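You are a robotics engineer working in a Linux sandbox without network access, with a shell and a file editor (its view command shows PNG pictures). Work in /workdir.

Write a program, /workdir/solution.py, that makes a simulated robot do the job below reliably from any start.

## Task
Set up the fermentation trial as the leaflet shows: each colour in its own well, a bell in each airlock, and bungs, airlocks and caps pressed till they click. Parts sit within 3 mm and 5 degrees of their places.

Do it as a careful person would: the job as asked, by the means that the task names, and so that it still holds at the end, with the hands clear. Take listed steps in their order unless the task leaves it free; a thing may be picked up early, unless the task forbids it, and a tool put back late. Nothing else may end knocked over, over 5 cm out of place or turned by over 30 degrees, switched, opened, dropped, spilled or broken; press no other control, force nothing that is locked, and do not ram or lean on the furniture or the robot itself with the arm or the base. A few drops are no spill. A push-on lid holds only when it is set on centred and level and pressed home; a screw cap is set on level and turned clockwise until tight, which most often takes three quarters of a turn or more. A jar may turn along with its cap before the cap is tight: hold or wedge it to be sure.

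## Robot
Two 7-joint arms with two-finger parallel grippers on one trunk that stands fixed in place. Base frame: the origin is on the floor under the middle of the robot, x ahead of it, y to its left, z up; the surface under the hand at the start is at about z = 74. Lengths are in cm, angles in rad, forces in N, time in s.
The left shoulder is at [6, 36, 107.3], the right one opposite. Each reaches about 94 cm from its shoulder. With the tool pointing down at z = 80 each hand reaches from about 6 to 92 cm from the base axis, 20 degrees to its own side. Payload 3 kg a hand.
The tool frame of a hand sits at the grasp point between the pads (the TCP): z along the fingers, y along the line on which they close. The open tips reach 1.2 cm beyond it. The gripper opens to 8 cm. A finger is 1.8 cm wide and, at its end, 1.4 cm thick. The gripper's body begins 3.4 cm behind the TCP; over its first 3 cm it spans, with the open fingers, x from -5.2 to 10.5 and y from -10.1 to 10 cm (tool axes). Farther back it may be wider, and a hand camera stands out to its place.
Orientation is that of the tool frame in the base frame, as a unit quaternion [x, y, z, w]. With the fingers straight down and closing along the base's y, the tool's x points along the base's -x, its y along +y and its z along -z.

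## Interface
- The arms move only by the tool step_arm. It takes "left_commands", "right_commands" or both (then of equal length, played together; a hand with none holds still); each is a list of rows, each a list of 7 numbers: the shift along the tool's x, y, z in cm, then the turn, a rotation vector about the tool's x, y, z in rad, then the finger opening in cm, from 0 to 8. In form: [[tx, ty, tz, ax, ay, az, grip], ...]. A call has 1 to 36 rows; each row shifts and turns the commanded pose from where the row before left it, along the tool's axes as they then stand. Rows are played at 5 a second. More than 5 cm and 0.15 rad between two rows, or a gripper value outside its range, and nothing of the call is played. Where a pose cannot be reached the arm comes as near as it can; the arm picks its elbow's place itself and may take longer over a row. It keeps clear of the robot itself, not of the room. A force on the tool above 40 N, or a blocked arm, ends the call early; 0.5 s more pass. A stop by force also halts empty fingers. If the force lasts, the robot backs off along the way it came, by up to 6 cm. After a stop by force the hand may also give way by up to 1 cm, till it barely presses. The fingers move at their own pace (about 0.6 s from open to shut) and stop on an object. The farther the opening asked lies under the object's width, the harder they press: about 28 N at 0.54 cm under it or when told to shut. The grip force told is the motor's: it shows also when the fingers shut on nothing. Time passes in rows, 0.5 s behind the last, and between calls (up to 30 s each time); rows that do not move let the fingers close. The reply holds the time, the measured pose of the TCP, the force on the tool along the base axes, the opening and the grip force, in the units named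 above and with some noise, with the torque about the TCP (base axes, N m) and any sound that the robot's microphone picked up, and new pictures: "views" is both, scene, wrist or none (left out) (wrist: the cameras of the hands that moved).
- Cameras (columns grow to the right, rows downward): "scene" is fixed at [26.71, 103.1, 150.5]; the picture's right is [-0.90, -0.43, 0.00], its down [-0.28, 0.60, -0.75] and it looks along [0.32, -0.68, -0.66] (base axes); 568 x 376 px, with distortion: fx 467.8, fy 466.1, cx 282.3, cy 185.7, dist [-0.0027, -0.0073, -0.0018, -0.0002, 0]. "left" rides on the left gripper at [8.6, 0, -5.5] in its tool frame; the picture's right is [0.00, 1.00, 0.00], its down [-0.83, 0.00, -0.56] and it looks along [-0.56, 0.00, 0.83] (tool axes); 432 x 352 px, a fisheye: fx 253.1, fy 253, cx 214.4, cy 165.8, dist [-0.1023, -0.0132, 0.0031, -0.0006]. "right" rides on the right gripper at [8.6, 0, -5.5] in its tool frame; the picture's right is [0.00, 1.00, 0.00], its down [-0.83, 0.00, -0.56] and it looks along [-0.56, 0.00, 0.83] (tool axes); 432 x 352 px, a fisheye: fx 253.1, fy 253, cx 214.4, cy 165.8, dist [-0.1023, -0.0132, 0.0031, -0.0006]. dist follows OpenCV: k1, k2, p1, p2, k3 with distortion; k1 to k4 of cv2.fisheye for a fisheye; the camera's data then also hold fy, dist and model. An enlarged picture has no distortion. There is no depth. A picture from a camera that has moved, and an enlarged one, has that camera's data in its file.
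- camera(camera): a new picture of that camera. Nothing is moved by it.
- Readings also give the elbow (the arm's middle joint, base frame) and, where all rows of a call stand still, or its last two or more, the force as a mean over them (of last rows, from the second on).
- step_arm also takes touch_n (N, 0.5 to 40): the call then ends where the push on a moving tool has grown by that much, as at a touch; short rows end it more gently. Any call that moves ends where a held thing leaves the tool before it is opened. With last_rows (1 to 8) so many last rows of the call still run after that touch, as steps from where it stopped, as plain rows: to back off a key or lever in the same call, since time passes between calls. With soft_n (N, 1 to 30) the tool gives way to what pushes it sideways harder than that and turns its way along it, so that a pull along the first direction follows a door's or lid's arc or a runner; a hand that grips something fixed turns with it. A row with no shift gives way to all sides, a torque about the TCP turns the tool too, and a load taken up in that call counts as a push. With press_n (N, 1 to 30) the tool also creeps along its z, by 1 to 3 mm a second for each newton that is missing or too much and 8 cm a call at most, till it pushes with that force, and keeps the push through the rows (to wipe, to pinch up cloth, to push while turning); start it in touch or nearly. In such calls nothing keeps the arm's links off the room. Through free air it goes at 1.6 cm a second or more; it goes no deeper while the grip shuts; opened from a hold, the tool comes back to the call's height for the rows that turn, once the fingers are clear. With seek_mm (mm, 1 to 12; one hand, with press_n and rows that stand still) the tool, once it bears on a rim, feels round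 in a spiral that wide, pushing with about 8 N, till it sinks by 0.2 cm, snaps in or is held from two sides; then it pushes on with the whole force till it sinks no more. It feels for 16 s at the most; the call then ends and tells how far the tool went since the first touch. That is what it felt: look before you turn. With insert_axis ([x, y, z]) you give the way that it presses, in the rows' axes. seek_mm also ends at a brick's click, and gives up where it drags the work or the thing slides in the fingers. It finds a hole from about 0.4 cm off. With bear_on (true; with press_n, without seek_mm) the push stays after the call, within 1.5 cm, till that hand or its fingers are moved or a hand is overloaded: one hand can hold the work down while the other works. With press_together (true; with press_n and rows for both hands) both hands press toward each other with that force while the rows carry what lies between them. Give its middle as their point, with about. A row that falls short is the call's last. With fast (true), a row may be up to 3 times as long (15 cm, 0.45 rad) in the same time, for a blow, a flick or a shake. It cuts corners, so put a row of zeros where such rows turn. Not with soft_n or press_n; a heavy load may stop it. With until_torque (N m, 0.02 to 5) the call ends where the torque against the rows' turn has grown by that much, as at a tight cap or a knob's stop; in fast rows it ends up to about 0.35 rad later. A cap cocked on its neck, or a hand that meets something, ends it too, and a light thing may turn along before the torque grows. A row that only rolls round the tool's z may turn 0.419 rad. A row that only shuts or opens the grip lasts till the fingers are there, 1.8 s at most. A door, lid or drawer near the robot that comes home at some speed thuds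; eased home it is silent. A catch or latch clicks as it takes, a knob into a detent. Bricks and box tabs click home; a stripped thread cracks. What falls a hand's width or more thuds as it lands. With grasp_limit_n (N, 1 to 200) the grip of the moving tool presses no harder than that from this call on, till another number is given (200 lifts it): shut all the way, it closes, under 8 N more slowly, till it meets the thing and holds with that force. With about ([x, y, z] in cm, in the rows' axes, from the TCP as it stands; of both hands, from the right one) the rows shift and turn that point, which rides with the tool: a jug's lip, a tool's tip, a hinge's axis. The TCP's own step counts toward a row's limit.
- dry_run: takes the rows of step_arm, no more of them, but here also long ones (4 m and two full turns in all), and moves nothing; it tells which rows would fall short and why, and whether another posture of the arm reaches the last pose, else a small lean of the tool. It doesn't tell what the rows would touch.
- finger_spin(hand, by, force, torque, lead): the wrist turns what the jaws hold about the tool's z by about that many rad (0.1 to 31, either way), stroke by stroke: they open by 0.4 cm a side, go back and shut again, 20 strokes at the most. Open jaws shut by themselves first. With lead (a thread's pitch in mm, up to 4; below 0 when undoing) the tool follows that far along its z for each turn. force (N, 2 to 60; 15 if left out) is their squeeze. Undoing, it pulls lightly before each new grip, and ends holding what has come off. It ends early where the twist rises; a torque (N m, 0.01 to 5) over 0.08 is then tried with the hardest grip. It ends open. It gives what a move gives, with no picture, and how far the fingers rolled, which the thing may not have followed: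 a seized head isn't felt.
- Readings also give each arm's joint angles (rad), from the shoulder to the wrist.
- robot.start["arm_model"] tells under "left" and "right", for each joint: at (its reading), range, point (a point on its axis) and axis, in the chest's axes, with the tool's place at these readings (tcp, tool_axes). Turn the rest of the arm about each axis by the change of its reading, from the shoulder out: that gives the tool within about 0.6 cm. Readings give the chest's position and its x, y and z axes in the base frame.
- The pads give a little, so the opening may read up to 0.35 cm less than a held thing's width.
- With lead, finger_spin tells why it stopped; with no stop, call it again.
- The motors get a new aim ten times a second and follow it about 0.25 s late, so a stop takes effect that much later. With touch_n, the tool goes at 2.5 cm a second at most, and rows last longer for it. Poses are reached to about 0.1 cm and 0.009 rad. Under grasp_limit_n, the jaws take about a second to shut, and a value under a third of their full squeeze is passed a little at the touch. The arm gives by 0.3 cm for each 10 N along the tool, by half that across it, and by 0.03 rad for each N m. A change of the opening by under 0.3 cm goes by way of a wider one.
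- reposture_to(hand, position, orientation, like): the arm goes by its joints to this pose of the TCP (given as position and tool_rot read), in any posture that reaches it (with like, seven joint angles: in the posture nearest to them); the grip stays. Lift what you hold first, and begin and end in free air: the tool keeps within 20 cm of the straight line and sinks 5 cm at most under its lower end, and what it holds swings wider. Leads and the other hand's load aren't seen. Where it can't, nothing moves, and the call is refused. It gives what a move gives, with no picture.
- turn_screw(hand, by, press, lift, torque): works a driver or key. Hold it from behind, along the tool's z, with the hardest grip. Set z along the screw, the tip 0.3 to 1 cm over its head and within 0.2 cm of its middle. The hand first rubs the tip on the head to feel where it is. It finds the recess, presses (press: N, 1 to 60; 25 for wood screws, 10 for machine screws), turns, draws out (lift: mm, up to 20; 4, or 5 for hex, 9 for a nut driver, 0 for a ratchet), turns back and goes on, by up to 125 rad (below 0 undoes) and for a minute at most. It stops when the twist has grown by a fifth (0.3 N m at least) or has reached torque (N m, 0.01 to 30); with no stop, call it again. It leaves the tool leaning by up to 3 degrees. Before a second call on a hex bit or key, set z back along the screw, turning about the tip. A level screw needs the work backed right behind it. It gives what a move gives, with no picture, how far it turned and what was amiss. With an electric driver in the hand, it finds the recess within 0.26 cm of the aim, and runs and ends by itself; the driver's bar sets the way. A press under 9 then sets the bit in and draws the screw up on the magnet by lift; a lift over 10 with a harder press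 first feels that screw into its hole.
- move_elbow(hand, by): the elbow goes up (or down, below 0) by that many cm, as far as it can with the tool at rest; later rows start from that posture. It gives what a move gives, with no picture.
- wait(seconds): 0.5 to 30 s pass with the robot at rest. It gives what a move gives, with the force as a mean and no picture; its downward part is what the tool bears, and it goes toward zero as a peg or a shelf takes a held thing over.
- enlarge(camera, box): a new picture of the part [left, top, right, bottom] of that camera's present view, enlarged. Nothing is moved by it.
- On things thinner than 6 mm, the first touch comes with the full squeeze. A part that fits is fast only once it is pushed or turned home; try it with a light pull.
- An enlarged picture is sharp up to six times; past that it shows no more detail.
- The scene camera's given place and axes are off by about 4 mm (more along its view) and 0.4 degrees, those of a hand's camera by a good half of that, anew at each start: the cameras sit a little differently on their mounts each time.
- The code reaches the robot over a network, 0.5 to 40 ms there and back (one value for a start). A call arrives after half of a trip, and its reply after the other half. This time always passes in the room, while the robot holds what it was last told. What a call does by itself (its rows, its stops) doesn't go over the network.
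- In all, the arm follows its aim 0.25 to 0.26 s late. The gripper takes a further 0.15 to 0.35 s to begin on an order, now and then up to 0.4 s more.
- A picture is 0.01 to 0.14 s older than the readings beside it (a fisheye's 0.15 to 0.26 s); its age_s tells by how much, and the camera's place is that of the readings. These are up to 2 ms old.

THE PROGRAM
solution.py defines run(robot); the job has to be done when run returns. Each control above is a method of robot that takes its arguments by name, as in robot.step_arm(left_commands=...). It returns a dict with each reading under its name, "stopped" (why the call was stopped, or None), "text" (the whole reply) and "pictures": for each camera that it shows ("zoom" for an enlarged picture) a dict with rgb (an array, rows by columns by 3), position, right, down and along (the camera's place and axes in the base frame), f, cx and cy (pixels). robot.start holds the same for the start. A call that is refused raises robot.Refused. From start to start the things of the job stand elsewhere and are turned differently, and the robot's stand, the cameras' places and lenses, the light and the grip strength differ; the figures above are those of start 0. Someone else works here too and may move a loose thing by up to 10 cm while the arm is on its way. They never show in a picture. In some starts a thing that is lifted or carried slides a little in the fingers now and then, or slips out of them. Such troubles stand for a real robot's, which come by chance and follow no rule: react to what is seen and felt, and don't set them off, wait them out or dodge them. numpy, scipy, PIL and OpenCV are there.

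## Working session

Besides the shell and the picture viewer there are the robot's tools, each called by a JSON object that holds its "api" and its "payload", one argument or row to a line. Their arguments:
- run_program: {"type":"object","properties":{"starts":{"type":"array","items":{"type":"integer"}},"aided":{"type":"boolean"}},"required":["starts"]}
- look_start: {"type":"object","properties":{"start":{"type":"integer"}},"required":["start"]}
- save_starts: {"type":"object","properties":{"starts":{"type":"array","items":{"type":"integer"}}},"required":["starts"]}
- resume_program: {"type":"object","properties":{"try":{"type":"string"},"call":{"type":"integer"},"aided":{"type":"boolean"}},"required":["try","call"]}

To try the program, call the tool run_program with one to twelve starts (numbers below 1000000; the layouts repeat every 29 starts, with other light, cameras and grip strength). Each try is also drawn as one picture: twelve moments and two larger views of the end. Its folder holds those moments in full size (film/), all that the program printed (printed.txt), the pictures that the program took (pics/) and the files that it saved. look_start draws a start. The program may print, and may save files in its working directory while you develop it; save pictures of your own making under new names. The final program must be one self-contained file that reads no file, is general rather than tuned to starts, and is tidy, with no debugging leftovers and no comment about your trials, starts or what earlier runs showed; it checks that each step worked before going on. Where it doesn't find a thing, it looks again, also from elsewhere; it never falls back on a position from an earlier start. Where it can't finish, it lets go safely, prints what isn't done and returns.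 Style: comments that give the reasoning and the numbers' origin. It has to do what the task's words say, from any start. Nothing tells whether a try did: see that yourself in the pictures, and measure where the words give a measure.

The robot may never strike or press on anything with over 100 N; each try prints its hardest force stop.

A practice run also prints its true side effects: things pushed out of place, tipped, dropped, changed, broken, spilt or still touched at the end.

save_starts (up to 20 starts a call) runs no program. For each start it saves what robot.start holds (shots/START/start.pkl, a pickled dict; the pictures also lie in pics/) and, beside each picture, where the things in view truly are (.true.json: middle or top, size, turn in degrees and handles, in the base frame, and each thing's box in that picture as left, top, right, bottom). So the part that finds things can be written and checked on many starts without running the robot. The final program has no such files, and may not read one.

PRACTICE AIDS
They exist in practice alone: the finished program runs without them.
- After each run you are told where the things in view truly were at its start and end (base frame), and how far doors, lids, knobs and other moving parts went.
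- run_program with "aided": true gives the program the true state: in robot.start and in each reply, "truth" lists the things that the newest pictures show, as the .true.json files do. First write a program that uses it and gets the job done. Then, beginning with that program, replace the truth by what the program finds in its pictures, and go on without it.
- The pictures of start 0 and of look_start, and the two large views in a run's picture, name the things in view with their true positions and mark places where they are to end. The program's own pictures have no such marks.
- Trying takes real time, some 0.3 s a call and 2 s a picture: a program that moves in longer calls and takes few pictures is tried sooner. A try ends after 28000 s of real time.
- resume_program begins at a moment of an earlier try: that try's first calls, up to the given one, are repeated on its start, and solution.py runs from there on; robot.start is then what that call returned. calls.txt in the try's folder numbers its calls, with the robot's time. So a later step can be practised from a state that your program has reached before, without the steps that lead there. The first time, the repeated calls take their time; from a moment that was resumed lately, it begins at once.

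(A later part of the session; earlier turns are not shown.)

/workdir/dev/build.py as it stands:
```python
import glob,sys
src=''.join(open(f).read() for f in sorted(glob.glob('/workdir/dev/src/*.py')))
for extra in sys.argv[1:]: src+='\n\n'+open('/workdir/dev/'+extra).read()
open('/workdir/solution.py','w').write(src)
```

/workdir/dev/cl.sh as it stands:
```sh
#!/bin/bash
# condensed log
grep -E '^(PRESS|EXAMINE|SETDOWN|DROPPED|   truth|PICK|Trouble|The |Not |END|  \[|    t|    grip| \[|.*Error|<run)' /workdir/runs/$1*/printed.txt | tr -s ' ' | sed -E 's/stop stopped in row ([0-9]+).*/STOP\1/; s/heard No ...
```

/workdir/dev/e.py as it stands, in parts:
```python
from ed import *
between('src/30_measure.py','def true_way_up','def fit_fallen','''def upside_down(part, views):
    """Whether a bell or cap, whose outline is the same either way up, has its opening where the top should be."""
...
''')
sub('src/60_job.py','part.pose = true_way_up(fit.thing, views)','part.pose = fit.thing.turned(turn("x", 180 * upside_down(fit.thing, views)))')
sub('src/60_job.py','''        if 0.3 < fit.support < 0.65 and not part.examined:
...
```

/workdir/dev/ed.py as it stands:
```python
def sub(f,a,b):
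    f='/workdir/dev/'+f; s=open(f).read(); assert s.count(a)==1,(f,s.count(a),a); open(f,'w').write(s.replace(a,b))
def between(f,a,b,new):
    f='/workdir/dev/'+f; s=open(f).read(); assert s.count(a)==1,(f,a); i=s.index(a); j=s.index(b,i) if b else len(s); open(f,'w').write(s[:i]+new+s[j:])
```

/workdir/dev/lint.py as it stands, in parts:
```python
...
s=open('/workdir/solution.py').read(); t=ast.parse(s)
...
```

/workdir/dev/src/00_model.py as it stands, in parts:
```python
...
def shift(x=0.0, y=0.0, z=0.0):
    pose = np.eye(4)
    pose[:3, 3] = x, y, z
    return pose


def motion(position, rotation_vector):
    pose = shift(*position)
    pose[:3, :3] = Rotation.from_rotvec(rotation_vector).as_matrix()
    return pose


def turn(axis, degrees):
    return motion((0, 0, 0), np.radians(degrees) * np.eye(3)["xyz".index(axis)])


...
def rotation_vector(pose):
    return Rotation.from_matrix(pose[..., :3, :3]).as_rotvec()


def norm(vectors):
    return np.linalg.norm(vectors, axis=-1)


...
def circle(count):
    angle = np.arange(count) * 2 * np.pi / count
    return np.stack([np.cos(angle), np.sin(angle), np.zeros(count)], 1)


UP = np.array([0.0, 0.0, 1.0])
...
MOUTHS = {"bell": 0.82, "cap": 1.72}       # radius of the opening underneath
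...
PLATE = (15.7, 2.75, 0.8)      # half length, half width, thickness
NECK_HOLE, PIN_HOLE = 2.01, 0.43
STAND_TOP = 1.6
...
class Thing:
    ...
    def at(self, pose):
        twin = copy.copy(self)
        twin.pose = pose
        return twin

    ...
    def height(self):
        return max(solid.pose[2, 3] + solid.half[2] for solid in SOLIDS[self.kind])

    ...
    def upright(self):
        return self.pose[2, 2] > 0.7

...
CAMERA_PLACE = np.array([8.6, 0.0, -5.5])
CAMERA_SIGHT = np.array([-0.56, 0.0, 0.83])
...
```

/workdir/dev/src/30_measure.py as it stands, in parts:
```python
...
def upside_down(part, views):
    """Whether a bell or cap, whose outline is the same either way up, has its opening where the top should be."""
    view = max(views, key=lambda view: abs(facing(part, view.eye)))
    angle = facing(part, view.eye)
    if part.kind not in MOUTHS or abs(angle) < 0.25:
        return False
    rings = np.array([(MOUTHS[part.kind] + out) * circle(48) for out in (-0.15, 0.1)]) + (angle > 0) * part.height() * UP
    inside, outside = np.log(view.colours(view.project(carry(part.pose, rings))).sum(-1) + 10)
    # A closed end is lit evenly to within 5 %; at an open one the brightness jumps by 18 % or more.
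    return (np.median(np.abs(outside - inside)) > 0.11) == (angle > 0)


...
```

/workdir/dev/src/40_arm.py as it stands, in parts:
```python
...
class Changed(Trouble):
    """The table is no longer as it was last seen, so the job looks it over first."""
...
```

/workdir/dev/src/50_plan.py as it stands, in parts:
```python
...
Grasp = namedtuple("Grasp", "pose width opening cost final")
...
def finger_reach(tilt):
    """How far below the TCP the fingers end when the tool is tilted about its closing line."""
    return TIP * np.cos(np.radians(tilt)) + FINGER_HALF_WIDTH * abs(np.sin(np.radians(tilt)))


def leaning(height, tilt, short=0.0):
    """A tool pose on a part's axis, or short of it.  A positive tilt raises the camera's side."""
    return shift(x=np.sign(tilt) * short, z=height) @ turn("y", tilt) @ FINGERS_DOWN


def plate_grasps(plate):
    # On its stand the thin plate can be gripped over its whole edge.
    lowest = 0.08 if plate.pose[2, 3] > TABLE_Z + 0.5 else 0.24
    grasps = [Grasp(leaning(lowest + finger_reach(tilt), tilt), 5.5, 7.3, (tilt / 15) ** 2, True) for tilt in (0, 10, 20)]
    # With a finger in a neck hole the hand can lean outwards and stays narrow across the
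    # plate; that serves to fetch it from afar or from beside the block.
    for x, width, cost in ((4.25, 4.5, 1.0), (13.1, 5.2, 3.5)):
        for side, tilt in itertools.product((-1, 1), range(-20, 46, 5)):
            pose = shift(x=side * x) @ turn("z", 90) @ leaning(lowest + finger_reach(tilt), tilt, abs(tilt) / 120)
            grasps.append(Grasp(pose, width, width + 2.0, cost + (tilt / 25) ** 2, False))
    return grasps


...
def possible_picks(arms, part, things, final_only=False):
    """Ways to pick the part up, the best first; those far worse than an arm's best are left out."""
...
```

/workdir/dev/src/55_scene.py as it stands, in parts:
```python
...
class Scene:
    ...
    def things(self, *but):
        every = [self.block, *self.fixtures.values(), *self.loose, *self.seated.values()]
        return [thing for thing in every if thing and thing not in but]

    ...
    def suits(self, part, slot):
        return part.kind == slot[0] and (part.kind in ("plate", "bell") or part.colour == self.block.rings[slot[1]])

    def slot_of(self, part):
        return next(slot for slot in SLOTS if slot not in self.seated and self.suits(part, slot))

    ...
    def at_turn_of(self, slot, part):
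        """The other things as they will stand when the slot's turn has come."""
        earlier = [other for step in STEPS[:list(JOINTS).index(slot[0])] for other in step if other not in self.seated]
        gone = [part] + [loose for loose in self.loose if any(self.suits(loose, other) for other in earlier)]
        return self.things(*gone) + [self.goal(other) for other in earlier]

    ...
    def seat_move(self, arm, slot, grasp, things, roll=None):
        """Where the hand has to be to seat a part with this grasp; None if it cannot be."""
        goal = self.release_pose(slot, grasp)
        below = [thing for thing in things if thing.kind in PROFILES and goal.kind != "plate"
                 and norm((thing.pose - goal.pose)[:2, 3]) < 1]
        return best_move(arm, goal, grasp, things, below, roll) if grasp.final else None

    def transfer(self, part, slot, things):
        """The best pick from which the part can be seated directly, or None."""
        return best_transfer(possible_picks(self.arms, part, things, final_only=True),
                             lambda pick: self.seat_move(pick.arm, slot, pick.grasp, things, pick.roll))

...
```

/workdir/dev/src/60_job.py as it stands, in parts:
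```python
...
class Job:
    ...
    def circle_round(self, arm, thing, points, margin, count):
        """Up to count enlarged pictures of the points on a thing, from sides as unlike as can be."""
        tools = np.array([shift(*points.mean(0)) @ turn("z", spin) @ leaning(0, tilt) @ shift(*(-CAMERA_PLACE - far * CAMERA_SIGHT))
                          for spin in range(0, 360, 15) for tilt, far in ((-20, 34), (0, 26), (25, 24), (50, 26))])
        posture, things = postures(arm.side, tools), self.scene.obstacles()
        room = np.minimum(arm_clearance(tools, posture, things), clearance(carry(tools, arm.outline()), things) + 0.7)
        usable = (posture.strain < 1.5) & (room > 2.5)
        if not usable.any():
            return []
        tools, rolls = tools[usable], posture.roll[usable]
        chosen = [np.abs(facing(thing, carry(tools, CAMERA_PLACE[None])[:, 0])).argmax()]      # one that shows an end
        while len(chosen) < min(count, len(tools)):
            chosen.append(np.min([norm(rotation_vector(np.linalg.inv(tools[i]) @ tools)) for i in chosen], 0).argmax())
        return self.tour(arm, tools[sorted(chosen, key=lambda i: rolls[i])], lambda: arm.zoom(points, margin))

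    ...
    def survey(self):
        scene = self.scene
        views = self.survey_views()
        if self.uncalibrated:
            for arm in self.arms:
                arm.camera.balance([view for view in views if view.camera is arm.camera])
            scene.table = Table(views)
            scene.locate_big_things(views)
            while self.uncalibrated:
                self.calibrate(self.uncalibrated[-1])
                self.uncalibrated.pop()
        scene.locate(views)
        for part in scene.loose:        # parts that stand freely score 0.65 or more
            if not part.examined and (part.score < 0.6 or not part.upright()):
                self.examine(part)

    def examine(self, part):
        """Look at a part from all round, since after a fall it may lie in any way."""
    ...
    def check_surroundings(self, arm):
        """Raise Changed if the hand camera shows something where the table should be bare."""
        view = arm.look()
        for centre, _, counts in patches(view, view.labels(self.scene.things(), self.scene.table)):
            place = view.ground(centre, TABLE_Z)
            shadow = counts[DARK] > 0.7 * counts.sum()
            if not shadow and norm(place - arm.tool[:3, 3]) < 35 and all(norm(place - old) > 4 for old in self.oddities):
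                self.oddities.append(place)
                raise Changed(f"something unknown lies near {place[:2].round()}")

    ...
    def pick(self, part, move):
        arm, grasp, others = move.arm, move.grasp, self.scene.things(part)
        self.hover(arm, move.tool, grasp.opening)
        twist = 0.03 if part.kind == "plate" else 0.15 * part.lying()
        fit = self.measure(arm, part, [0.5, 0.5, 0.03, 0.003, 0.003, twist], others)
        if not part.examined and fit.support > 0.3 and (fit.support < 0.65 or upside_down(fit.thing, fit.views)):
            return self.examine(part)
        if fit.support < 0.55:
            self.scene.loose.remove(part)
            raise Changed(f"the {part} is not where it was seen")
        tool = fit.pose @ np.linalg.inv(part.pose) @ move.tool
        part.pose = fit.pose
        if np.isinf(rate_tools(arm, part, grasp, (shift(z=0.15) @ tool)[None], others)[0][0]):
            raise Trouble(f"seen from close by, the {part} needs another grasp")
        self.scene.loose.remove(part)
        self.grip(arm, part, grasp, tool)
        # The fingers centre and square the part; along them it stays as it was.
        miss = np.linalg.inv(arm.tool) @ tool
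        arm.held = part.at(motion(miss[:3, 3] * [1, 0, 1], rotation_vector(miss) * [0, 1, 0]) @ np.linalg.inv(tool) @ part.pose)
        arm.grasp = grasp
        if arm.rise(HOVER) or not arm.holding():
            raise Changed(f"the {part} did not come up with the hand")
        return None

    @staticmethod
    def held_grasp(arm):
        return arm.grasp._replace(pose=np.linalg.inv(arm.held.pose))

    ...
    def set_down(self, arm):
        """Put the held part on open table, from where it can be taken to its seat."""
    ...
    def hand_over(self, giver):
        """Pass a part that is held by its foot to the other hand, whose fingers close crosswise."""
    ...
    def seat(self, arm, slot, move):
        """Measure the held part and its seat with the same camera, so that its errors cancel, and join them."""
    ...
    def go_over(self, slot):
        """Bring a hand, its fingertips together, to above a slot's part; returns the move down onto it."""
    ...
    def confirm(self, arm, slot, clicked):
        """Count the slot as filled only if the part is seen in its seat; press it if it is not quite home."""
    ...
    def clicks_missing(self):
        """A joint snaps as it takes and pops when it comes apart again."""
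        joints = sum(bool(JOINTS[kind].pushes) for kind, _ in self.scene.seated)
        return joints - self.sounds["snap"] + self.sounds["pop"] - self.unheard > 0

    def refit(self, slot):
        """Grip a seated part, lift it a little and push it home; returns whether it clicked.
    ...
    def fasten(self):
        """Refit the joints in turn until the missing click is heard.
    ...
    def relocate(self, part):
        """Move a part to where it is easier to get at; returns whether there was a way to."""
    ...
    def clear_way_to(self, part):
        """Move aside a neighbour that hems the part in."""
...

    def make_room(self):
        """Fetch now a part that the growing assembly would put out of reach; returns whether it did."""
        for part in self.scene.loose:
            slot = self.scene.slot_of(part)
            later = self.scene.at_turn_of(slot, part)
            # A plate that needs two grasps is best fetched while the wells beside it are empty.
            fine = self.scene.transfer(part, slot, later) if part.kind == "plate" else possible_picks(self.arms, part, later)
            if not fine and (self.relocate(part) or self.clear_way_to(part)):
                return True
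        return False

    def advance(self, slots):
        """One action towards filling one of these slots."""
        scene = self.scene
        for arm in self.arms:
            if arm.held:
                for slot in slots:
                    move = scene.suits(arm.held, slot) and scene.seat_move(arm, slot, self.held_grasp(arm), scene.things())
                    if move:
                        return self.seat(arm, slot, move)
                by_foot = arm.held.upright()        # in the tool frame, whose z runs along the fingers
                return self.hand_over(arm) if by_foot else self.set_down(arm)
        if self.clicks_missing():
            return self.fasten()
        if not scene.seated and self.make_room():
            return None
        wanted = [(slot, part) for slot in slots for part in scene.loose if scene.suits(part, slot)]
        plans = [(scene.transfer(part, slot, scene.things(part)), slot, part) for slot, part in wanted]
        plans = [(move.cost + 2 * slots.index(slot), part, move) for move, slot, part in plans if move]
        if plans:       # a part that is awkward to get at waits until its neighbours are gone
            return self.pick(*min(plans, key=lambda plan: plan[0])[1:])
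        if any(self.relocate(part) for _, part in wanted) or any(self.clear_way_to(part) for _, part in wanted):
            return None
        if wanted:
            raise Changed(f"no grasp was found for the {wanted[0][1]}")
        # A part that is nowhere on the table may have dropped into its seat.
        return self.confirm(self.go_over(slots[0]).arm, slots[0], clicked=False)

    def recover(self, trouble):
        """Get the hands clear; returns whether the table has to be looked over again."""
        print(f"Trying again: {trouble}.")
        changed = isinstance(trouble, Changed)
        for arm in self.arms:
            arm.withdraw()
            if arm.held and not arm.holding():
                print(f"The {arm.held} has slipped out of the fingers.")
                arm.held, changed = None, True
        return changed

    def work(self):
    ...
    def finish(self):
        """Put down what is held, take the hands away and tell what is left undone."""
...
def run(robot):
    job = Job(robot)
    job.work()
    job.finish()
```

```bash
cd /workdir/dev; python - <<'EOF'
import sys; sys.path.insert(0,'/workdir/dev')
from ed import *
sub('src/00_model.py','NECK_HOLE, PIN_HOLE = 2.01, 0.43','NECK_HOLE = 2.01               # radius')
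sub('src/30_measure.py','''    rings = np.array([(MOUTHS[part.kind] + out) * circle(48) for out in (-0.15, 0.1)]) + (angle > 0) * part.height() * UP
''','''    end = (angle > 0) * part.height() * UP
    rings = np.array([end + (MOUTHS[part.kind] + out) * circle(48) for out in (-0.15, 0.1)])
''')
sub('src/50_plan.py','''    grasps = [Grasp(leaning(lowest + finger_reach(tilt), tilt), 5.5, 7.3, (tilt / 15) ** 2, True) for tilt in (0, 10, 20)]
''','''    grasps = [Grasp(leaning(lowest + finger_reach(tilt), tilt), 5.5, 7.3, (tilt / 15) ** 2, True)
              for tilt in (0, 10, 20)]
''')
f='src/60_job.py'
sub(f,'''        tools = np.array([shift(*points.mean(0)) @ turn("z", spin) @ leaning(0, tilt) @ shift(*(-CAMERA_PLACE - far * CAMERA_SIGHT))
                          for spin in range(0, 360, 15) for tilt, far in ((-20, 34), (0, 26), (25, 24), (50, 26))])
''','''        aims = [leaning(0, tilt) @ shift(*(-CAMERA_PLACE - far * CAMERA_SIGHT))
                for tilt, far in ((-20, 34), (0, 26), (25, 24), (50, 26))]
        tools = np.array([shift(*points.mean(0)) @ turn("z", spin) @ aim for spin in range(0, 360, 15) for aim in aims])
''')
sub(f,'''            if not shadow and norm(place - arm.tool[:3, 3]) < 35 and all(norm(place - old) > 4 for old in self.oddities):
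''','''            new = all(norm(place - old) > 4 for old in self.oddities)
            if new and not shadow and norm(place - arm.tool[:3, 3]) < 35:
''')
sub(f,'''        arm.held = part.at(motion(miss[:3, 3] * [1, 0, 1], rotation_vector(miss) * [0, 1, 0]) @ np.linalg.inv(tool) @ part.pose)
        arm.grasp = grasp
''','''        miss = motion(miss[:3, 3] * [1, 0, 1], rotation_vector(miss) * [0, 1, 0])
        arm.held, arm.grasp = part.at(miss @ np.linalg.inv(tool) @ part.pose), grasp
''')
sub(f,'''            return self.examine(part)
''','''            self.examine(part)
            return
''')
sub(f,'''            raise Changed(f"the {part} did not come up with the hand")
        return None
''','''            raise Changed(f"the {part} did not come up with the hand")
''')
between(f,'    def make_room(self):','    def recover(self, trouble):','''    def make_room(self):
        """Fetch now a part that the growing assembly would put out of reach; returns whether it did."""
        scene = self.scene
        for part in scene.loose:
            slot = scene.slot_of(part)
            later = scene.at_turn_of(slot, part)
            # A plate that needs two grasps is best fetched while the wells beside it are empty.
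            fine = scene.transfer(part, slot, later) if part.kind == "plate" else possible_picks(self.arms, part, later)
            if not fine and (self.relocate(part) or self.clear_way_to(part)):
                return True
        return False

    def deliver(self, arm, slots):
        """Seat the held part if this grasp allows that, else bring it to where it can be taken anew."""
        scene = self.scene
        for slot in slots:
            move = scene.suits(arm.held, slot) and scene.seat_move(arm, slot, self.held_grasp(arm), scene.things())
            if move:
                self.seat(arm, slot, move)
                return
        if arm.held.upright():      # in the tool frame, whose z runs along the fingers: it is held by its foot
            self.hand_over(arm)
        else:
            self.set_down(arm)

    def fetch(self, slots):
        """Pick up a part for one of these slots, or make that possible."""
        scene = self.scene
        wanted = [(slot, part) for slot in slots for part in scene.loose if scene.suits(part, slot)]
        plans = [(scene.transfer(part, slot, scene.things(part)), slot, part) for slot, part in wanted]
        plans = [(move.cost + 2 * slots.index(slot), part, move) for move, slot, part in plans if move]
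        if plans:       # a part that is awkward to get at waits until its neighbours are gone
            self.pick(*min(plans, key=lambda plan: plan[0])[1:])
        elif not wanted:        # a part that is nowhere on the table may have dropped into its seat
            self.confirm(self.go_over(slots[0]).arm, slots[0], clicked=False)
        elif not any(remedy(part) for remedy in (self.relocate, self.clear_way_to) for _, part in wanted):
            raise Changed(f"no grasp was found for the {wanted[0][1]}")

    def advance(self, slots):
        """One action towards filling one of these slots."""
        laden = [arm for arm in self.arms if arm.held]
        if laden:
            self.deliver(laden[0], slots)
        elif self.clicks_missing():
            self.fasten()
        elif self.scene.seated or not self.make_room():
            self.fetch(slots)

''')
sub(f,'''    job.work()
    job.finish()''','''    try:
        job.work()
    finally:
        job.finish()''')
EOF
cat > x_refit.py <<'EOF'
# stress test: refit every kind of joint, uppermost and buried
_adv=Job.advance
_DONE=set()
def _advance(s,slots):
    _adv(s,slots)
    n=len(s.scene.seated)
    if any(a.held for a in s.arms) or s.clicks_missing() or n in _DONE: return
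    _DONE.add(n)
    for slot in {7:[('bung',0),('bung',1),('bung',2)],10:[('airlock',0),('airlock',1)],13:[('airlock',2)],16:[('cap',0),('cap',1),('cap',2),('airlock',0),('airlock',1),('airlock',2),('bung',0),('bung',1),('bung',2)]}.get(n,[]):
        print('PRESS result',s.refit(slot),dict(s.sounds))
Job.advance=_advance
EOF
python build.py; python lint.py; python build.py x_log.py
```

```text
unused def run
returns lower
attrs never read set()
2042 lines
```

{"api": "run_program", "payload": {
  "starts": [145],
  "aided": true
}}

```text
start 145: the program ran to its end; ended at 1091 s after 571 calls; force stops 0; side effects: none; picture: runs/039_start145/film.png
truly, at the start (base frame, cm): bottle block middle [65.5, 20.0, 79.9], turned -90.0 degrees; neck plate middle [78.8, 17.5, 76.0], turned -85.0 degrees; red label bottle middle [67.5, 74.1, 79.9], turned 67.0 degrees; airlock bell middle [57.1, -22.3, 75.4], turned 53.0 degrees; green label bottle middle [58.1, 48.4, 79.9], turned 6.0 degrees; airlock bell middle [39.0, -6.1, 75.4], turned -107.0 degrees; blue label bottle middle [78.4, 63.4, 79.9], turned 150.0 degrees; airlock bell middle [44.1, -5.9, 75.4], turned 52.0 degrees; red bung middle [55.2, 27.2, 75.5], turned -74.0 degrees; red airlock middle [51.0, 17.3, 77.7], turned -98.0 degrees; red dust cap middle [42.8, 10.2, 74.7], turned -25.0 degrees; green bung middle [66.5, 39.5, 75.5], turned 10.0 degrees; green airlock middle [66.2, -0.1, 77.7], turned 27.0 degrees; green dust cap middle [68.8, -29.5, 74.7], turned -119.0 degrees; blue bung middle [70.7, 45.7, 75.5], turned 27.0 degrees; blue airlock middle [71.7, -2.7, 77.7], turned 0.0 degrees
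truly, at the end (base frame, cm): bottle block middle [65.5, 20.0, 79.9], turned -90.0 degrees; neck plate middle [65.4, 20.0, 84.2], turned -90.0 degrees; red label bottle middle [65.5, 28.6, 80.7], turned 26.0 degrees; airlock bell middle [65.5, 28.7, 91.0], turned 95.0 degrees; green label bottle middle [65.4, 20.0, 80.7], turned -23.0 degrees; airlock bell middle [65.5, 11.7, 91.0], turned -71.0 degrees; blue label bottle middle [65.5, 11.5, 80.7], turned 108.0 degrees; airlock bell middle [65.4, 20.0, 91.0], turned 94.0 degrees; red bung middle [65.5, 28.6, 86.6], turned -32.0 degrees; red airlock middle [65.5, 28.6, 89.6], turned -29.0 degrees; red dust cap middle [65.5, 28.6, 93.2], turned 13.0 degrees; green bung middle [65.4, 20.0, 86.6], turned -79.0 degrees; green airlock middle [65.4, 20.0, 89.6], turned -39.0 degrees; green dust cap middle [65.4, 20.0, 93.2], turned 61.0 degrees; blue bung middle [65.5, 11.5, 86.6], turned -8.0 degrees; blue airlock middle [65.5, 11.5, 89.6], turned 66.0 degrees
-0.06] F [-0.7, 0.6, -0.5] open 5.74 heard None stop None
    t1068 left {'touch_n': 3} left [ 0.09  0.02 -0.16] F [0.2, 0.5, 0.2] open 5.74 heard None stop None
    grip 4.02
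  [161] t1076 measure_held red cap sup 0.94/52 d [-0.01 -0.05  0.02] r [ 0.001 -0.002  0.   ] at [67.04 25.91 97.95]
  [162] t1076 measure_held red cap sup 0.94/52 d [-0.01 -0.05  0.02] r [ 0.002 -0.003  0.   ] at [67.04 25.91 97.95]
  [163] t1076 seat red airlock sup 0.92/151 d [ 0.01  0.06 -0.02] r [ 0.    -0.001 -0.   ] at [65.39 28.54 89.54]
    t1081 left {'touch_n': 6} left [-0.01  0.   -1.07] F [-0.4, 0.3, 0.7] open 4.02 heard None stop stopped in row 10 (left hand): the force on the tool changed by as much as was asked; the commanded pose now l
    t1083 left {'touch_n': 11} left [-0.04 -0.05 -2.18] F [0.3, -1.2, 0.2] open 4.02 heard snap stop stopped in row 8 (left hand): the force on the tool changed by as much as was asked; the commanded pose now li
  [164] t1087 inspect red cap sup 1.00/63 d [0.01 0.02 0.06] r [ 0.005  0.003 -0.   ] at [65.4  28.56 93.23]
The trial is set up.
                                                                                                                                                                                                                                                                                                                                                                                                                                                                                                                                                                                                                                                                                                                                                                                                                                                                                                                                                                                                                                                                                                                                                                                                                                                                                                                                                                                                                                                        
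END seated 16 cpu 171
```

```bash
cd /workdir/dev; ./cl.sh 039_start145 | grep -E 'Trouble|PRESS|EXAMINE|SETDOWN|press_n|pop|thud|SHORT|END|Not '; python build.py x_log.py x_refit.py
```

```text
Trouble t194 Changed something unknown lies near [ 43. -48.]
EXAMINE t295 [27] red airlock [40.8 17.2 77.7] [0. 0. 1.] score 0.53 -> [40.76 17.2 77.68] [0. 0. 1.]
EXAMINE t318 [37] blue bottle [78.3 63.3 79.9] [0. 0. 1.] score 0.48 -> [78.33 63.42 79.86] [-0. -0. 1.]
Trouble t334 Trouble the plate cannot be made out in the fingers
EXAMINE t445 [67] red airlock [45.8 14.2 75.7] [-0.74 -0.67 0. ] score 0.68 -> [45.91 14.29 75.65] [-0.77 -0.63 -0.01]
 t752 right {'touch_n': 4} left [-0.01 0.02 -0.61] F [-0.7, -0.5, 0.8] open 3.28 heard snap, pop STOP17
PRESS t756 refit ('bung', 1) {'snap': 4, 'pop': 1}
 t1050 left {'press_n': 8, 'seek_mm': 4} left [0.11 0.16 0.76] F [0.1, -0.7, 1.2] open 3.96 heard snap STOP3
END seated 16 cpu 171
```

{"api": "run_program", "payload": {
  "starts": [126,125,133,150],
  "aided": true
}}

```text
start 126: the program ran to its end; ended at 1556 s after 811 calls; force stops 0; side effects: none; picture: runs/040_start126/film.png
truly, at the start (base frame, cm): bottle block middle [65.8, 14.3, 79.9], turned -92.0 degrees; neck plate middle [77.6, 8.8, 76.0], turned -94.0 degrees; red label bottle middle [69.4, 47.7, 79.9], turned -14.0 degrees; airlock bell middle [59.5, -21.3, 75.4], turned 77.0 degrees; green label bottle middle [49.1, 47.0, 79.9], turned 77.0 degrees; airlock bell middle [65.8, -27.7, 75.4], turned 173.0 degrees; blue label bottle middle [50.4, 11.9, 79.9], turned 82.0 degrees; airlock bell middle [63.1, -17.0, 75.4], turned -173.0 degrees; red bung middle [69.8, 39.9, 75.5], turned 119.0 degrees; red airlock middle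 [49.1, -21.5, 77.7], turned -7.0 degrees; red dust cap middle [44.0, -5.3, 74.7], turned -138.0 degrees; green bung middle [62.2, 36.5, 75.5], turned 40.0 degrees; green airlock middle [93.9, -17.3, 77.7], turned 130.0 degrees; green dust cap middle [57.5, -15.7, 74.7], turned -77.0 degrees; blue bung middle [80.9, 33.0, 75.5], turned 53.0 degrees; blue airlock middle [94.6, -29.9, 77.7], turned 178.0 degrees
truly, at the end (base frame, cm): bottle block middle [65.8, 14.3, 79.9], turned -92.0 degrees; neck plate middle [65.8, 14.4, 84.2], turned -92.0 degrees; red label bottle middle [66.1, 22.8, 80.7], turned -77.0 degrees; airlock bell middle [66.0, 22.6, 91.0], turned 111.0 degrees; green label bottle middle [65.9, 14.3, 80.7], turned 47.0 degrees; airlock bell middle [65.8, 14.5, 91.0], turned -141.0 degrees; blue label bottle middle [65.4, 5.8, 80.7], turned 85.0 degrees; airlock bell middle [65.5, 5.7, 91.0], turned -157.0 degrees; red bung middle [66.1, 22.8, 86.6], turned 111.0 degrees; red airlock middle [66.1, 22.8, 89.6], turned 100.0 degrees; red dust cap middle [66.1, 22.8, 93.2], turned -99.0 degrees; green bung middle [65.9, 14.3, 86.6], turned 14.0 degrees; green airlock middle [65.9, 14.3, 89.6], turned 104.0 degrees; green dust cap middle [65.9, 14.3, 93.2], turned -48.0 degrees; blue bung middle [65.4, 5.8, 86.6], turned 27.0 degrees; blue airlock middle [65.4, 5.8, 89.6], turned 176.0 degrees
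8] F [0.4, 0.6, 1.0] open 5.81 heard None stop None
    t1525 right {'touch_n': 3} left [ 0.05 -0.04 -0.08] F [0.1, 0.4, 1.0] open 5.81 heard None stop None
    t1526 right {} left [ 0.04 -0.04 -0.07] F [0.3, 0.2, 1.7] open 3.19 heard snap stop None
PRESS result True {'thud': 1, 'snap': 15, 'pop': 6}
PRESS t1530 refit ('bung', 2) {'thud': 1, 'snap': 15, 'pop': 6}
    t1537 right {'touch_n': 4.5} left [-0.18  0.05  0.03] F [-0.4, 0.3, -0.7] open 5.76 heard None stop None
    t1538 right {'touch_n': 3} left [0.06 0.01 0.  ] F [-0.1, -0.3, 0.2] open 5.76 heard None stop None
    t1544 right {'touch_n': 7} left [ 0.01  0.06 -1.38] F [0.6, 0.8, -0.4] open 3.19 heard None stop stopped in row 13 (right hand): the force on the tool changed by as much as was asked; the commanded pose now 
    t1547 right {'touch_n': 11} left [ 0.01  0.   -2.3 ] F [0.6, 1.0, 0.5] open 3.19 heard None stop stopped in row 9 (right hand): the force on the tool changed by as much as was asked; the commanded pose now l
PRESS result False {'thud': 1, 'snap': 15, 'pop': 6}
The trial is set up.
                                                                                                                                                                                                                                                                                                                                                                                                                                                                                                                                                                                                                                                                                                                                                                                                                                                                                                                                                                                                                                                                                                                                                                                                                                                                                                                                                                           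                                                                             
END seated 16 cpu 176

start 125: the program ran to its end; ended at 2096 s after 1036 calls; force stops 0; side effects: none; picture: runs/040_start125/film.png
truly, at the start (base frame, cm): bottle block middle [70.6, 3.5, 79.9], turned -80.0 degrees; neck plate middle [83.1, 5.7, 76.0], turned -90.0 degrees; red label bottle middle [82.7, 36.9, 79.9], turned 99.0 degrees; airlock bell middle [60.2, -1.2, 75.4], turned -96.0 degrees; green label bottle middle [77.4, 46.4, 79.9], turned 93.0 degrees; airlock bell middle [87.4, -30.1, 75.4], turned 81.0 degrees; blue label bottle middle [54.2, 40.5, 79.9], turned -46.0 degrees; airlock bell middle [88.6, -22.9, 75.4], turned 70.0 degrees; red bung middle [62.7, 29.6, 75.5], turned -132.0 degrees; red airlock middle [84.8, -35.1, 75.6], turned 92.0 degrees; red dust cap middle [52.8, -30.5, 74.7], turned 135.0 degrees; green bung middle [53.7, 20.0, 75.5], turned 127.0 degrees; green airlock middle [69.9, -30.1, 77.7], turned -135.0 degrees; green dust cap middle [70.0, -22.2, 74.7], turned 1.0 degrees; blue bung middle [69.2, 35.7, 75.5], turned 177.0 degrees; blue airlock middle [83.5, -16.2, 77.7], turned -132.0 degrees
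truly, at the end (base frame, cm): bottle block middle [70.6, 3.5, 79.9], turned -80.0 degrees; neck plate middle [70.6, 3.5, 84.2], turned -80.0 degrees; red label bottle middle [69.1, 11.9, 80.7], turned 68.0 degrees; airlock bell middle [72.2, -4.9, 91.1], turned -107.0 degrees; green label bottle middle [70.7, 3.5, 80.7], turned 52.0 degrees; airlock bell middle [70.8, 3.6, 91.1], turned 115.0 degrees; blue label bottle middle [72.1, -4.9, 80.7], turned -91.0 degrees; airlock bell middle [69.1, 11.9, 91.0], turned 89.0 degrees; red bung middle [69.1, 11.9, 86.6], turned -144.0 degrees; red airlock middle [69.1, 11.9, 89.6], turned 29.0 degrees; red dust cap middle [69.1, 11.9, 93.2], turned -117.0 degrees; green bung middle [70.7, 3.5, 86.7], turned 110.0 degrees; green airlock middle [70.7, 3.5, 89.7], turned -104.0 degrees; green dust cap middle [70.7, 3.5, 93.3], turned 32.0 degrees; blue bung middle [72.1, -5.0, 86.7], turned -33.0 degrees; blue airlock middle [72.1, -5.0, 89.7], turned 174.0 degrees
3.96 heard None stop stopped in row 13 (right hand): the force on the tool changed by as much as was asked; the commanded pose now 
    t2062 right {'touch_n': 21} left [-0.1  -0.05 -3.35] F [-0.1, -0.8, 3.6] open 3.96 heard None stop stopped in row 14 (right hand): the force on the tool changed by as much as was asked; the commanded pose now 
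PRESS t2065 refit ('bung', 2) {'snap': 13, 'pop': 7}
    t2076 right {'touch_n': 4.5} left [-0.04  0.03  0.03] F [0.3, -0.6, -0.1] open 5.75 heard None stop None
    t2078 right {'touch_n': 3} left [-0.05  0.02 -0.04] F [-0.4, 0.2, 0.2] open 5.75 heard None stop None
    t2083 right {'touch_n': 7} left [-0.05 -0.13 -1.75] F [-0.1, -0.2, 0.9] open 3.16 heard None stop stopped in row 7 (right hand): the force on the tool changed by as much as was asked; the commanded pose now l
    t2086 right {'touch_n': 11} left [ 0.04  0.05 -1.87] F [-0.6, -0.1, 0.0] open 3.16 heard snap stop stopped in row 13 (right hand): the force on the tool changed by as much as was asked; the commanded pose now 
Not every joint was heard to click.
                                                                                                                                                                                                                                                                                                                                                                                                                                                                                                                                                                                                                                                                                                                                                                                                                                                                                                                                                                                                                                                                                                                                                                                                                                                                                                                                                                                                                                                        
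END seated 16 cpu 213

start 133: the program ran to its end; ended at 1370 s after 677 calls; force stops 0; side effects: none; picture: runs/040_start133/film.png
truly, at the start (base frame, cm): bottle block middle [78.1, 5.8, 79.9], turned -90.0 degrees; neck plate middle [89.2, 12.1, 76.0], turned -89.0 degrees; red label bottle middle [59.1, 45.1, 79.9], turned -73.0 degrees; airlock bell middle [65.4, -7.2, 75.4], turned -134.0 degrees; green label bottle middle [82.4, 45.6, 79.9], turned -5.0 degrees; airlock bell middle [85.7, -35.4, 75.4], turned -172.0 degrees; blue label bottle middle [59.8, 25.5, 79.9], turned -8.0 degrees; airlock bell middle [81.2, -35.7, 75.4], turned -4.0 degrees; red bung middle [68.8, 15.4, 75.5], turned 148.0 degrees; red airlock middle [52.5, 8.9, 77.7], turned 20.0 degrees; red dust cap middle [44.5, -10.6, 74.7], turned 178.0 degrees; green bung middle [74.0, 39.1, 75.5], turned -81.0 degrees; green airlock middle [72.0, -14.4, 77.7], turned -118.0 degrees; green dust cap middle [58.7, -10.6, 74.7], turned -23.0 degrees; blue bung middle [82.0, 26.7, 75.5], turned -94.0 degrees; blue airlock middle [74.1, -29.5, 77.7], turned -109.0 degrees
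truly, at the end (base frame, cm): bottle block middle [78.1, 5.8, 79.9], turned -90.0 degrees; neck plate middle [78.0, 5.8, 84.2], turned 90.0 degrees; red label bottle middle [78.1, 14.2, 80.7], turned -133.0 degrees; airlock bell middle [78.2, 5.7, 91.0], turned -158.0 degrees; green label bottle middle [78.2, 5.7, 80.7], turned -59.0 degrees; airlock bell middle [78.0, 14.0, 91.0], turned 159.0 degrees; blue label bottle middle [78.0, -2.7, 80.7], turned 11.0 degrees; airlock bell middle [78.0, -2.7, 91.0], turned 13.0 degrees; red bung middle [78.1, 14.2, 86.6], turned -177.0 degrees; red airlock middle [78.1, 14.2, 89.6], turned 21.0 degrees; red dust cap middle [78.1, 14.2, 93.2], turned -158.0 degrees; green bung middle [78.2, 5.7, 86.6], turned -164.0 degrees; green airlock middle [78.2, 5.7, 89.6], turned -142.0 degrees; green dust cap middle [78.2, 5.7, 93.2], turned -132.0 degrees; blue bung middle [78.0, -2.7, 86.6], turned -64.0 degrees; blue airlock middle [78.0, -2.7, 89.6], turned 24.0 degrees
 [0.05 0.03 0.  ] F [0.0, -0.4, -0.5] open 5.78 heard None stop None
    t1340 right {'touch_n': 7} left [ 0.02  0.03 -1.42] F [-0.2, 0.4, 0.6] open 3.22 heard None stop stopped in row 11 (right hand): the force on the tool changed by as much as was asked; the commanded pose now 
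    t1342 right {'touch_n': 11} left [-0.02 -0.02 -2.3 ] F [-1.2, -0.5, 0.5] open 3.22 heard None stop stopped in row 8 (right hand): the force on the tool changed by as much as was asked; the commanded pose now l
PRESS result False {'snap': 11, 'pop': 3}
PRESS t1345 refit ('bung', 2) {'snap': 11, 'pop': 3}
    t1354 right {'touch_n': 4.5} left [-0.02  0.03  0.01] F [0.3, 0.1, 0.5] open 5.82 heard None stop None
    t1355 right {'touch_n': 3} left [ 0.07 -0.03 -0.01] F [1.3, 0.7, -0.3] open 5.82 heard None stop None
    t1361 right {'touch_n': 7} left [ 0.02 -0.06 -1.38] F [-0.5, 0.3, 1.7] open 3.22 heard snap stop stopped in row 12 (right hand): the force on the tool changed by as much as was asked; the commanded pose now 
PRESS result True {'snap': 12, 'pop': 3}
The trial is set up.
                                                                                                                                                                                                                                                                                                                                                                                                                                                                                                                                                                                                                                                                                                                                                                                                                                                                                                                                                                                                                                                                                                                                                                                                                                                                                                                                                                                                                                                        
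END seated 16 cpu 135

start 150: the program ran to its end; ended at 1686 s after 879 calls; force stops 0; side effects: none; picture: runs/040_start150/film.png
truly, at the start (base frame, cm): bottle block middle [67.8, 21.2, 79.9], turned -93.0 degrees; neck plate middle [78.2, 19.2, 76.0], turned -87.0 degrees; red label bottle middle [64.1, 64.2, 79.9], turned 96.0 degrees; airlock bell middle [86.0, -6.8, 75.4], turned -148.0 degrees; green label bottle middle [76.9, 60.2, 79.9], turned -18.0 degrees; airlock bell middle [64.0, -18.3, 75.4], turned 172.0 degrees; blue label bottle middle [60.4, 48.5, 79.9], turned 73.0 degrees; airlock bell middle [80.5, -29.4, 75.4], turned -178.0 degrees; red bung middle [64.4, 56.6, 75.5], turned 14.0 degrees; red airlock middle [61.7, -10.2, 77.7], turned 148.0 degrees; red dust cap middle [55.1, -16.4, 74.7], turned -100.0 degrees; green bung middle [70.0, 47.2, 75.5], turned 1.0 degrees; green airlock middle [45.7, -20.9, 77.7], turned 129.0 degrees; green dust cap middle [58.8, -3.3, 74.7], turned 7.0 degrees; blue bung middle [50.1, 28.3, 75.5], turned 34.0 degrees; blue airlock middle [60.9, -28.4, 77.7], turned 152.0 degrees
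truly, at the end (base frame, cm): bottle block middle [67.9, 21.2, 79.9], turned -93.0 degrees; neck plate middle [67.9, 21.2, 84.2], turned -93.0 degrees; red label bottle middle [68.2, 29.8, 80.7], turned 58.0 degrees; airlock bell middle [68.2, 29.8, 91.0], turned -108.0 degrees; green label bottle middle [67.8, 21.3, 80.7], turned 54.0 degrees; airlock bell middle [67.9, 21.3, 91.0], turned -148.0 degrees; blue label bottle middle [67.5, 12.7, 80.7], turned 41.0 degrees; airlock bell middle [67.6, 12.8, 91.0], turned -73.0 degrees; red bung middle [68.2, 29.8, 86.6], turned 14.0 degrees; red airlock middle [68.2, 29.8, 89.6], turned -173.0 degrees; red dust cap middle [68.2, 29.8, 93.2], turned -55.0 degrees; green bung middle [67.8, 21.3, 86.6], turned -24.0 degrees; green airlock middle [67.8, 21.3, 89.6], turned -180.0 degrees; green dust cap middle [67.8, 21.3, 93.2], turned 40.0 degrees; blue bung middle [67.5, 12.7, 86.6], turned 33.0 degrees; blue airlock middle [67.5, 12.7, 89.6], turned -24.0 degrees
by as much as was asked; the commanded pose now 
    t1656 right {'touch_n': 11} left [ 0.02  0.02 -2.3 ] F [-0.2, -0.4, 0.3] open 3.19 heard None stop stopped in row 9 (right hand): the force on the tool changed by as much as was asked; the commanded pose now l
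PRESS result False {'snap': 12, 'pop': 3}
PRESS t1659 refit ('bung', 2) {'snap': 12, 'pop': 3}
    t1666 right {'touch_n': 4.5} left [-0.02 -0.03  0.01] F [-0.7, 0.2, 0.7] open 5.79 heard None stop None
    t1668 right {'touch_n': 3} left [ 0.01 -0.03 -0.01] F [0.0, 0.2, -0.1] open 5.79 heard None stop None
    t1674 right {'touch_n': 7} left [-0.06 -0.06 -1.44] F [0.2, -0.4, -0.6] open 3.17 heard None stop stopped in row 12 (right hand): the force on the tool changed by as much as was asked; the commanded pose now 
    t1676 right {'touch_n': 11} left [-0.05 -0.01 -2.31] F [-0.1, -0.3, 1.3] open 3.17 heard None stop stopped in row 8 (right hand): the force on the tool changed by as much as was asked; the commanded pose now l
PRESS result False {'snap': 12, 'pop': 3}
Not every joint was heard to click.
                                                                                                                                                                                                                                                                                                                                                                                                                                                                                                                                                                                                                                                                                                                                                                                                                                                                                                                                                                                                                                                                                                                                                                                                                                                                                                                                                                                                                                                        
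END seated 16 cpu 181
```

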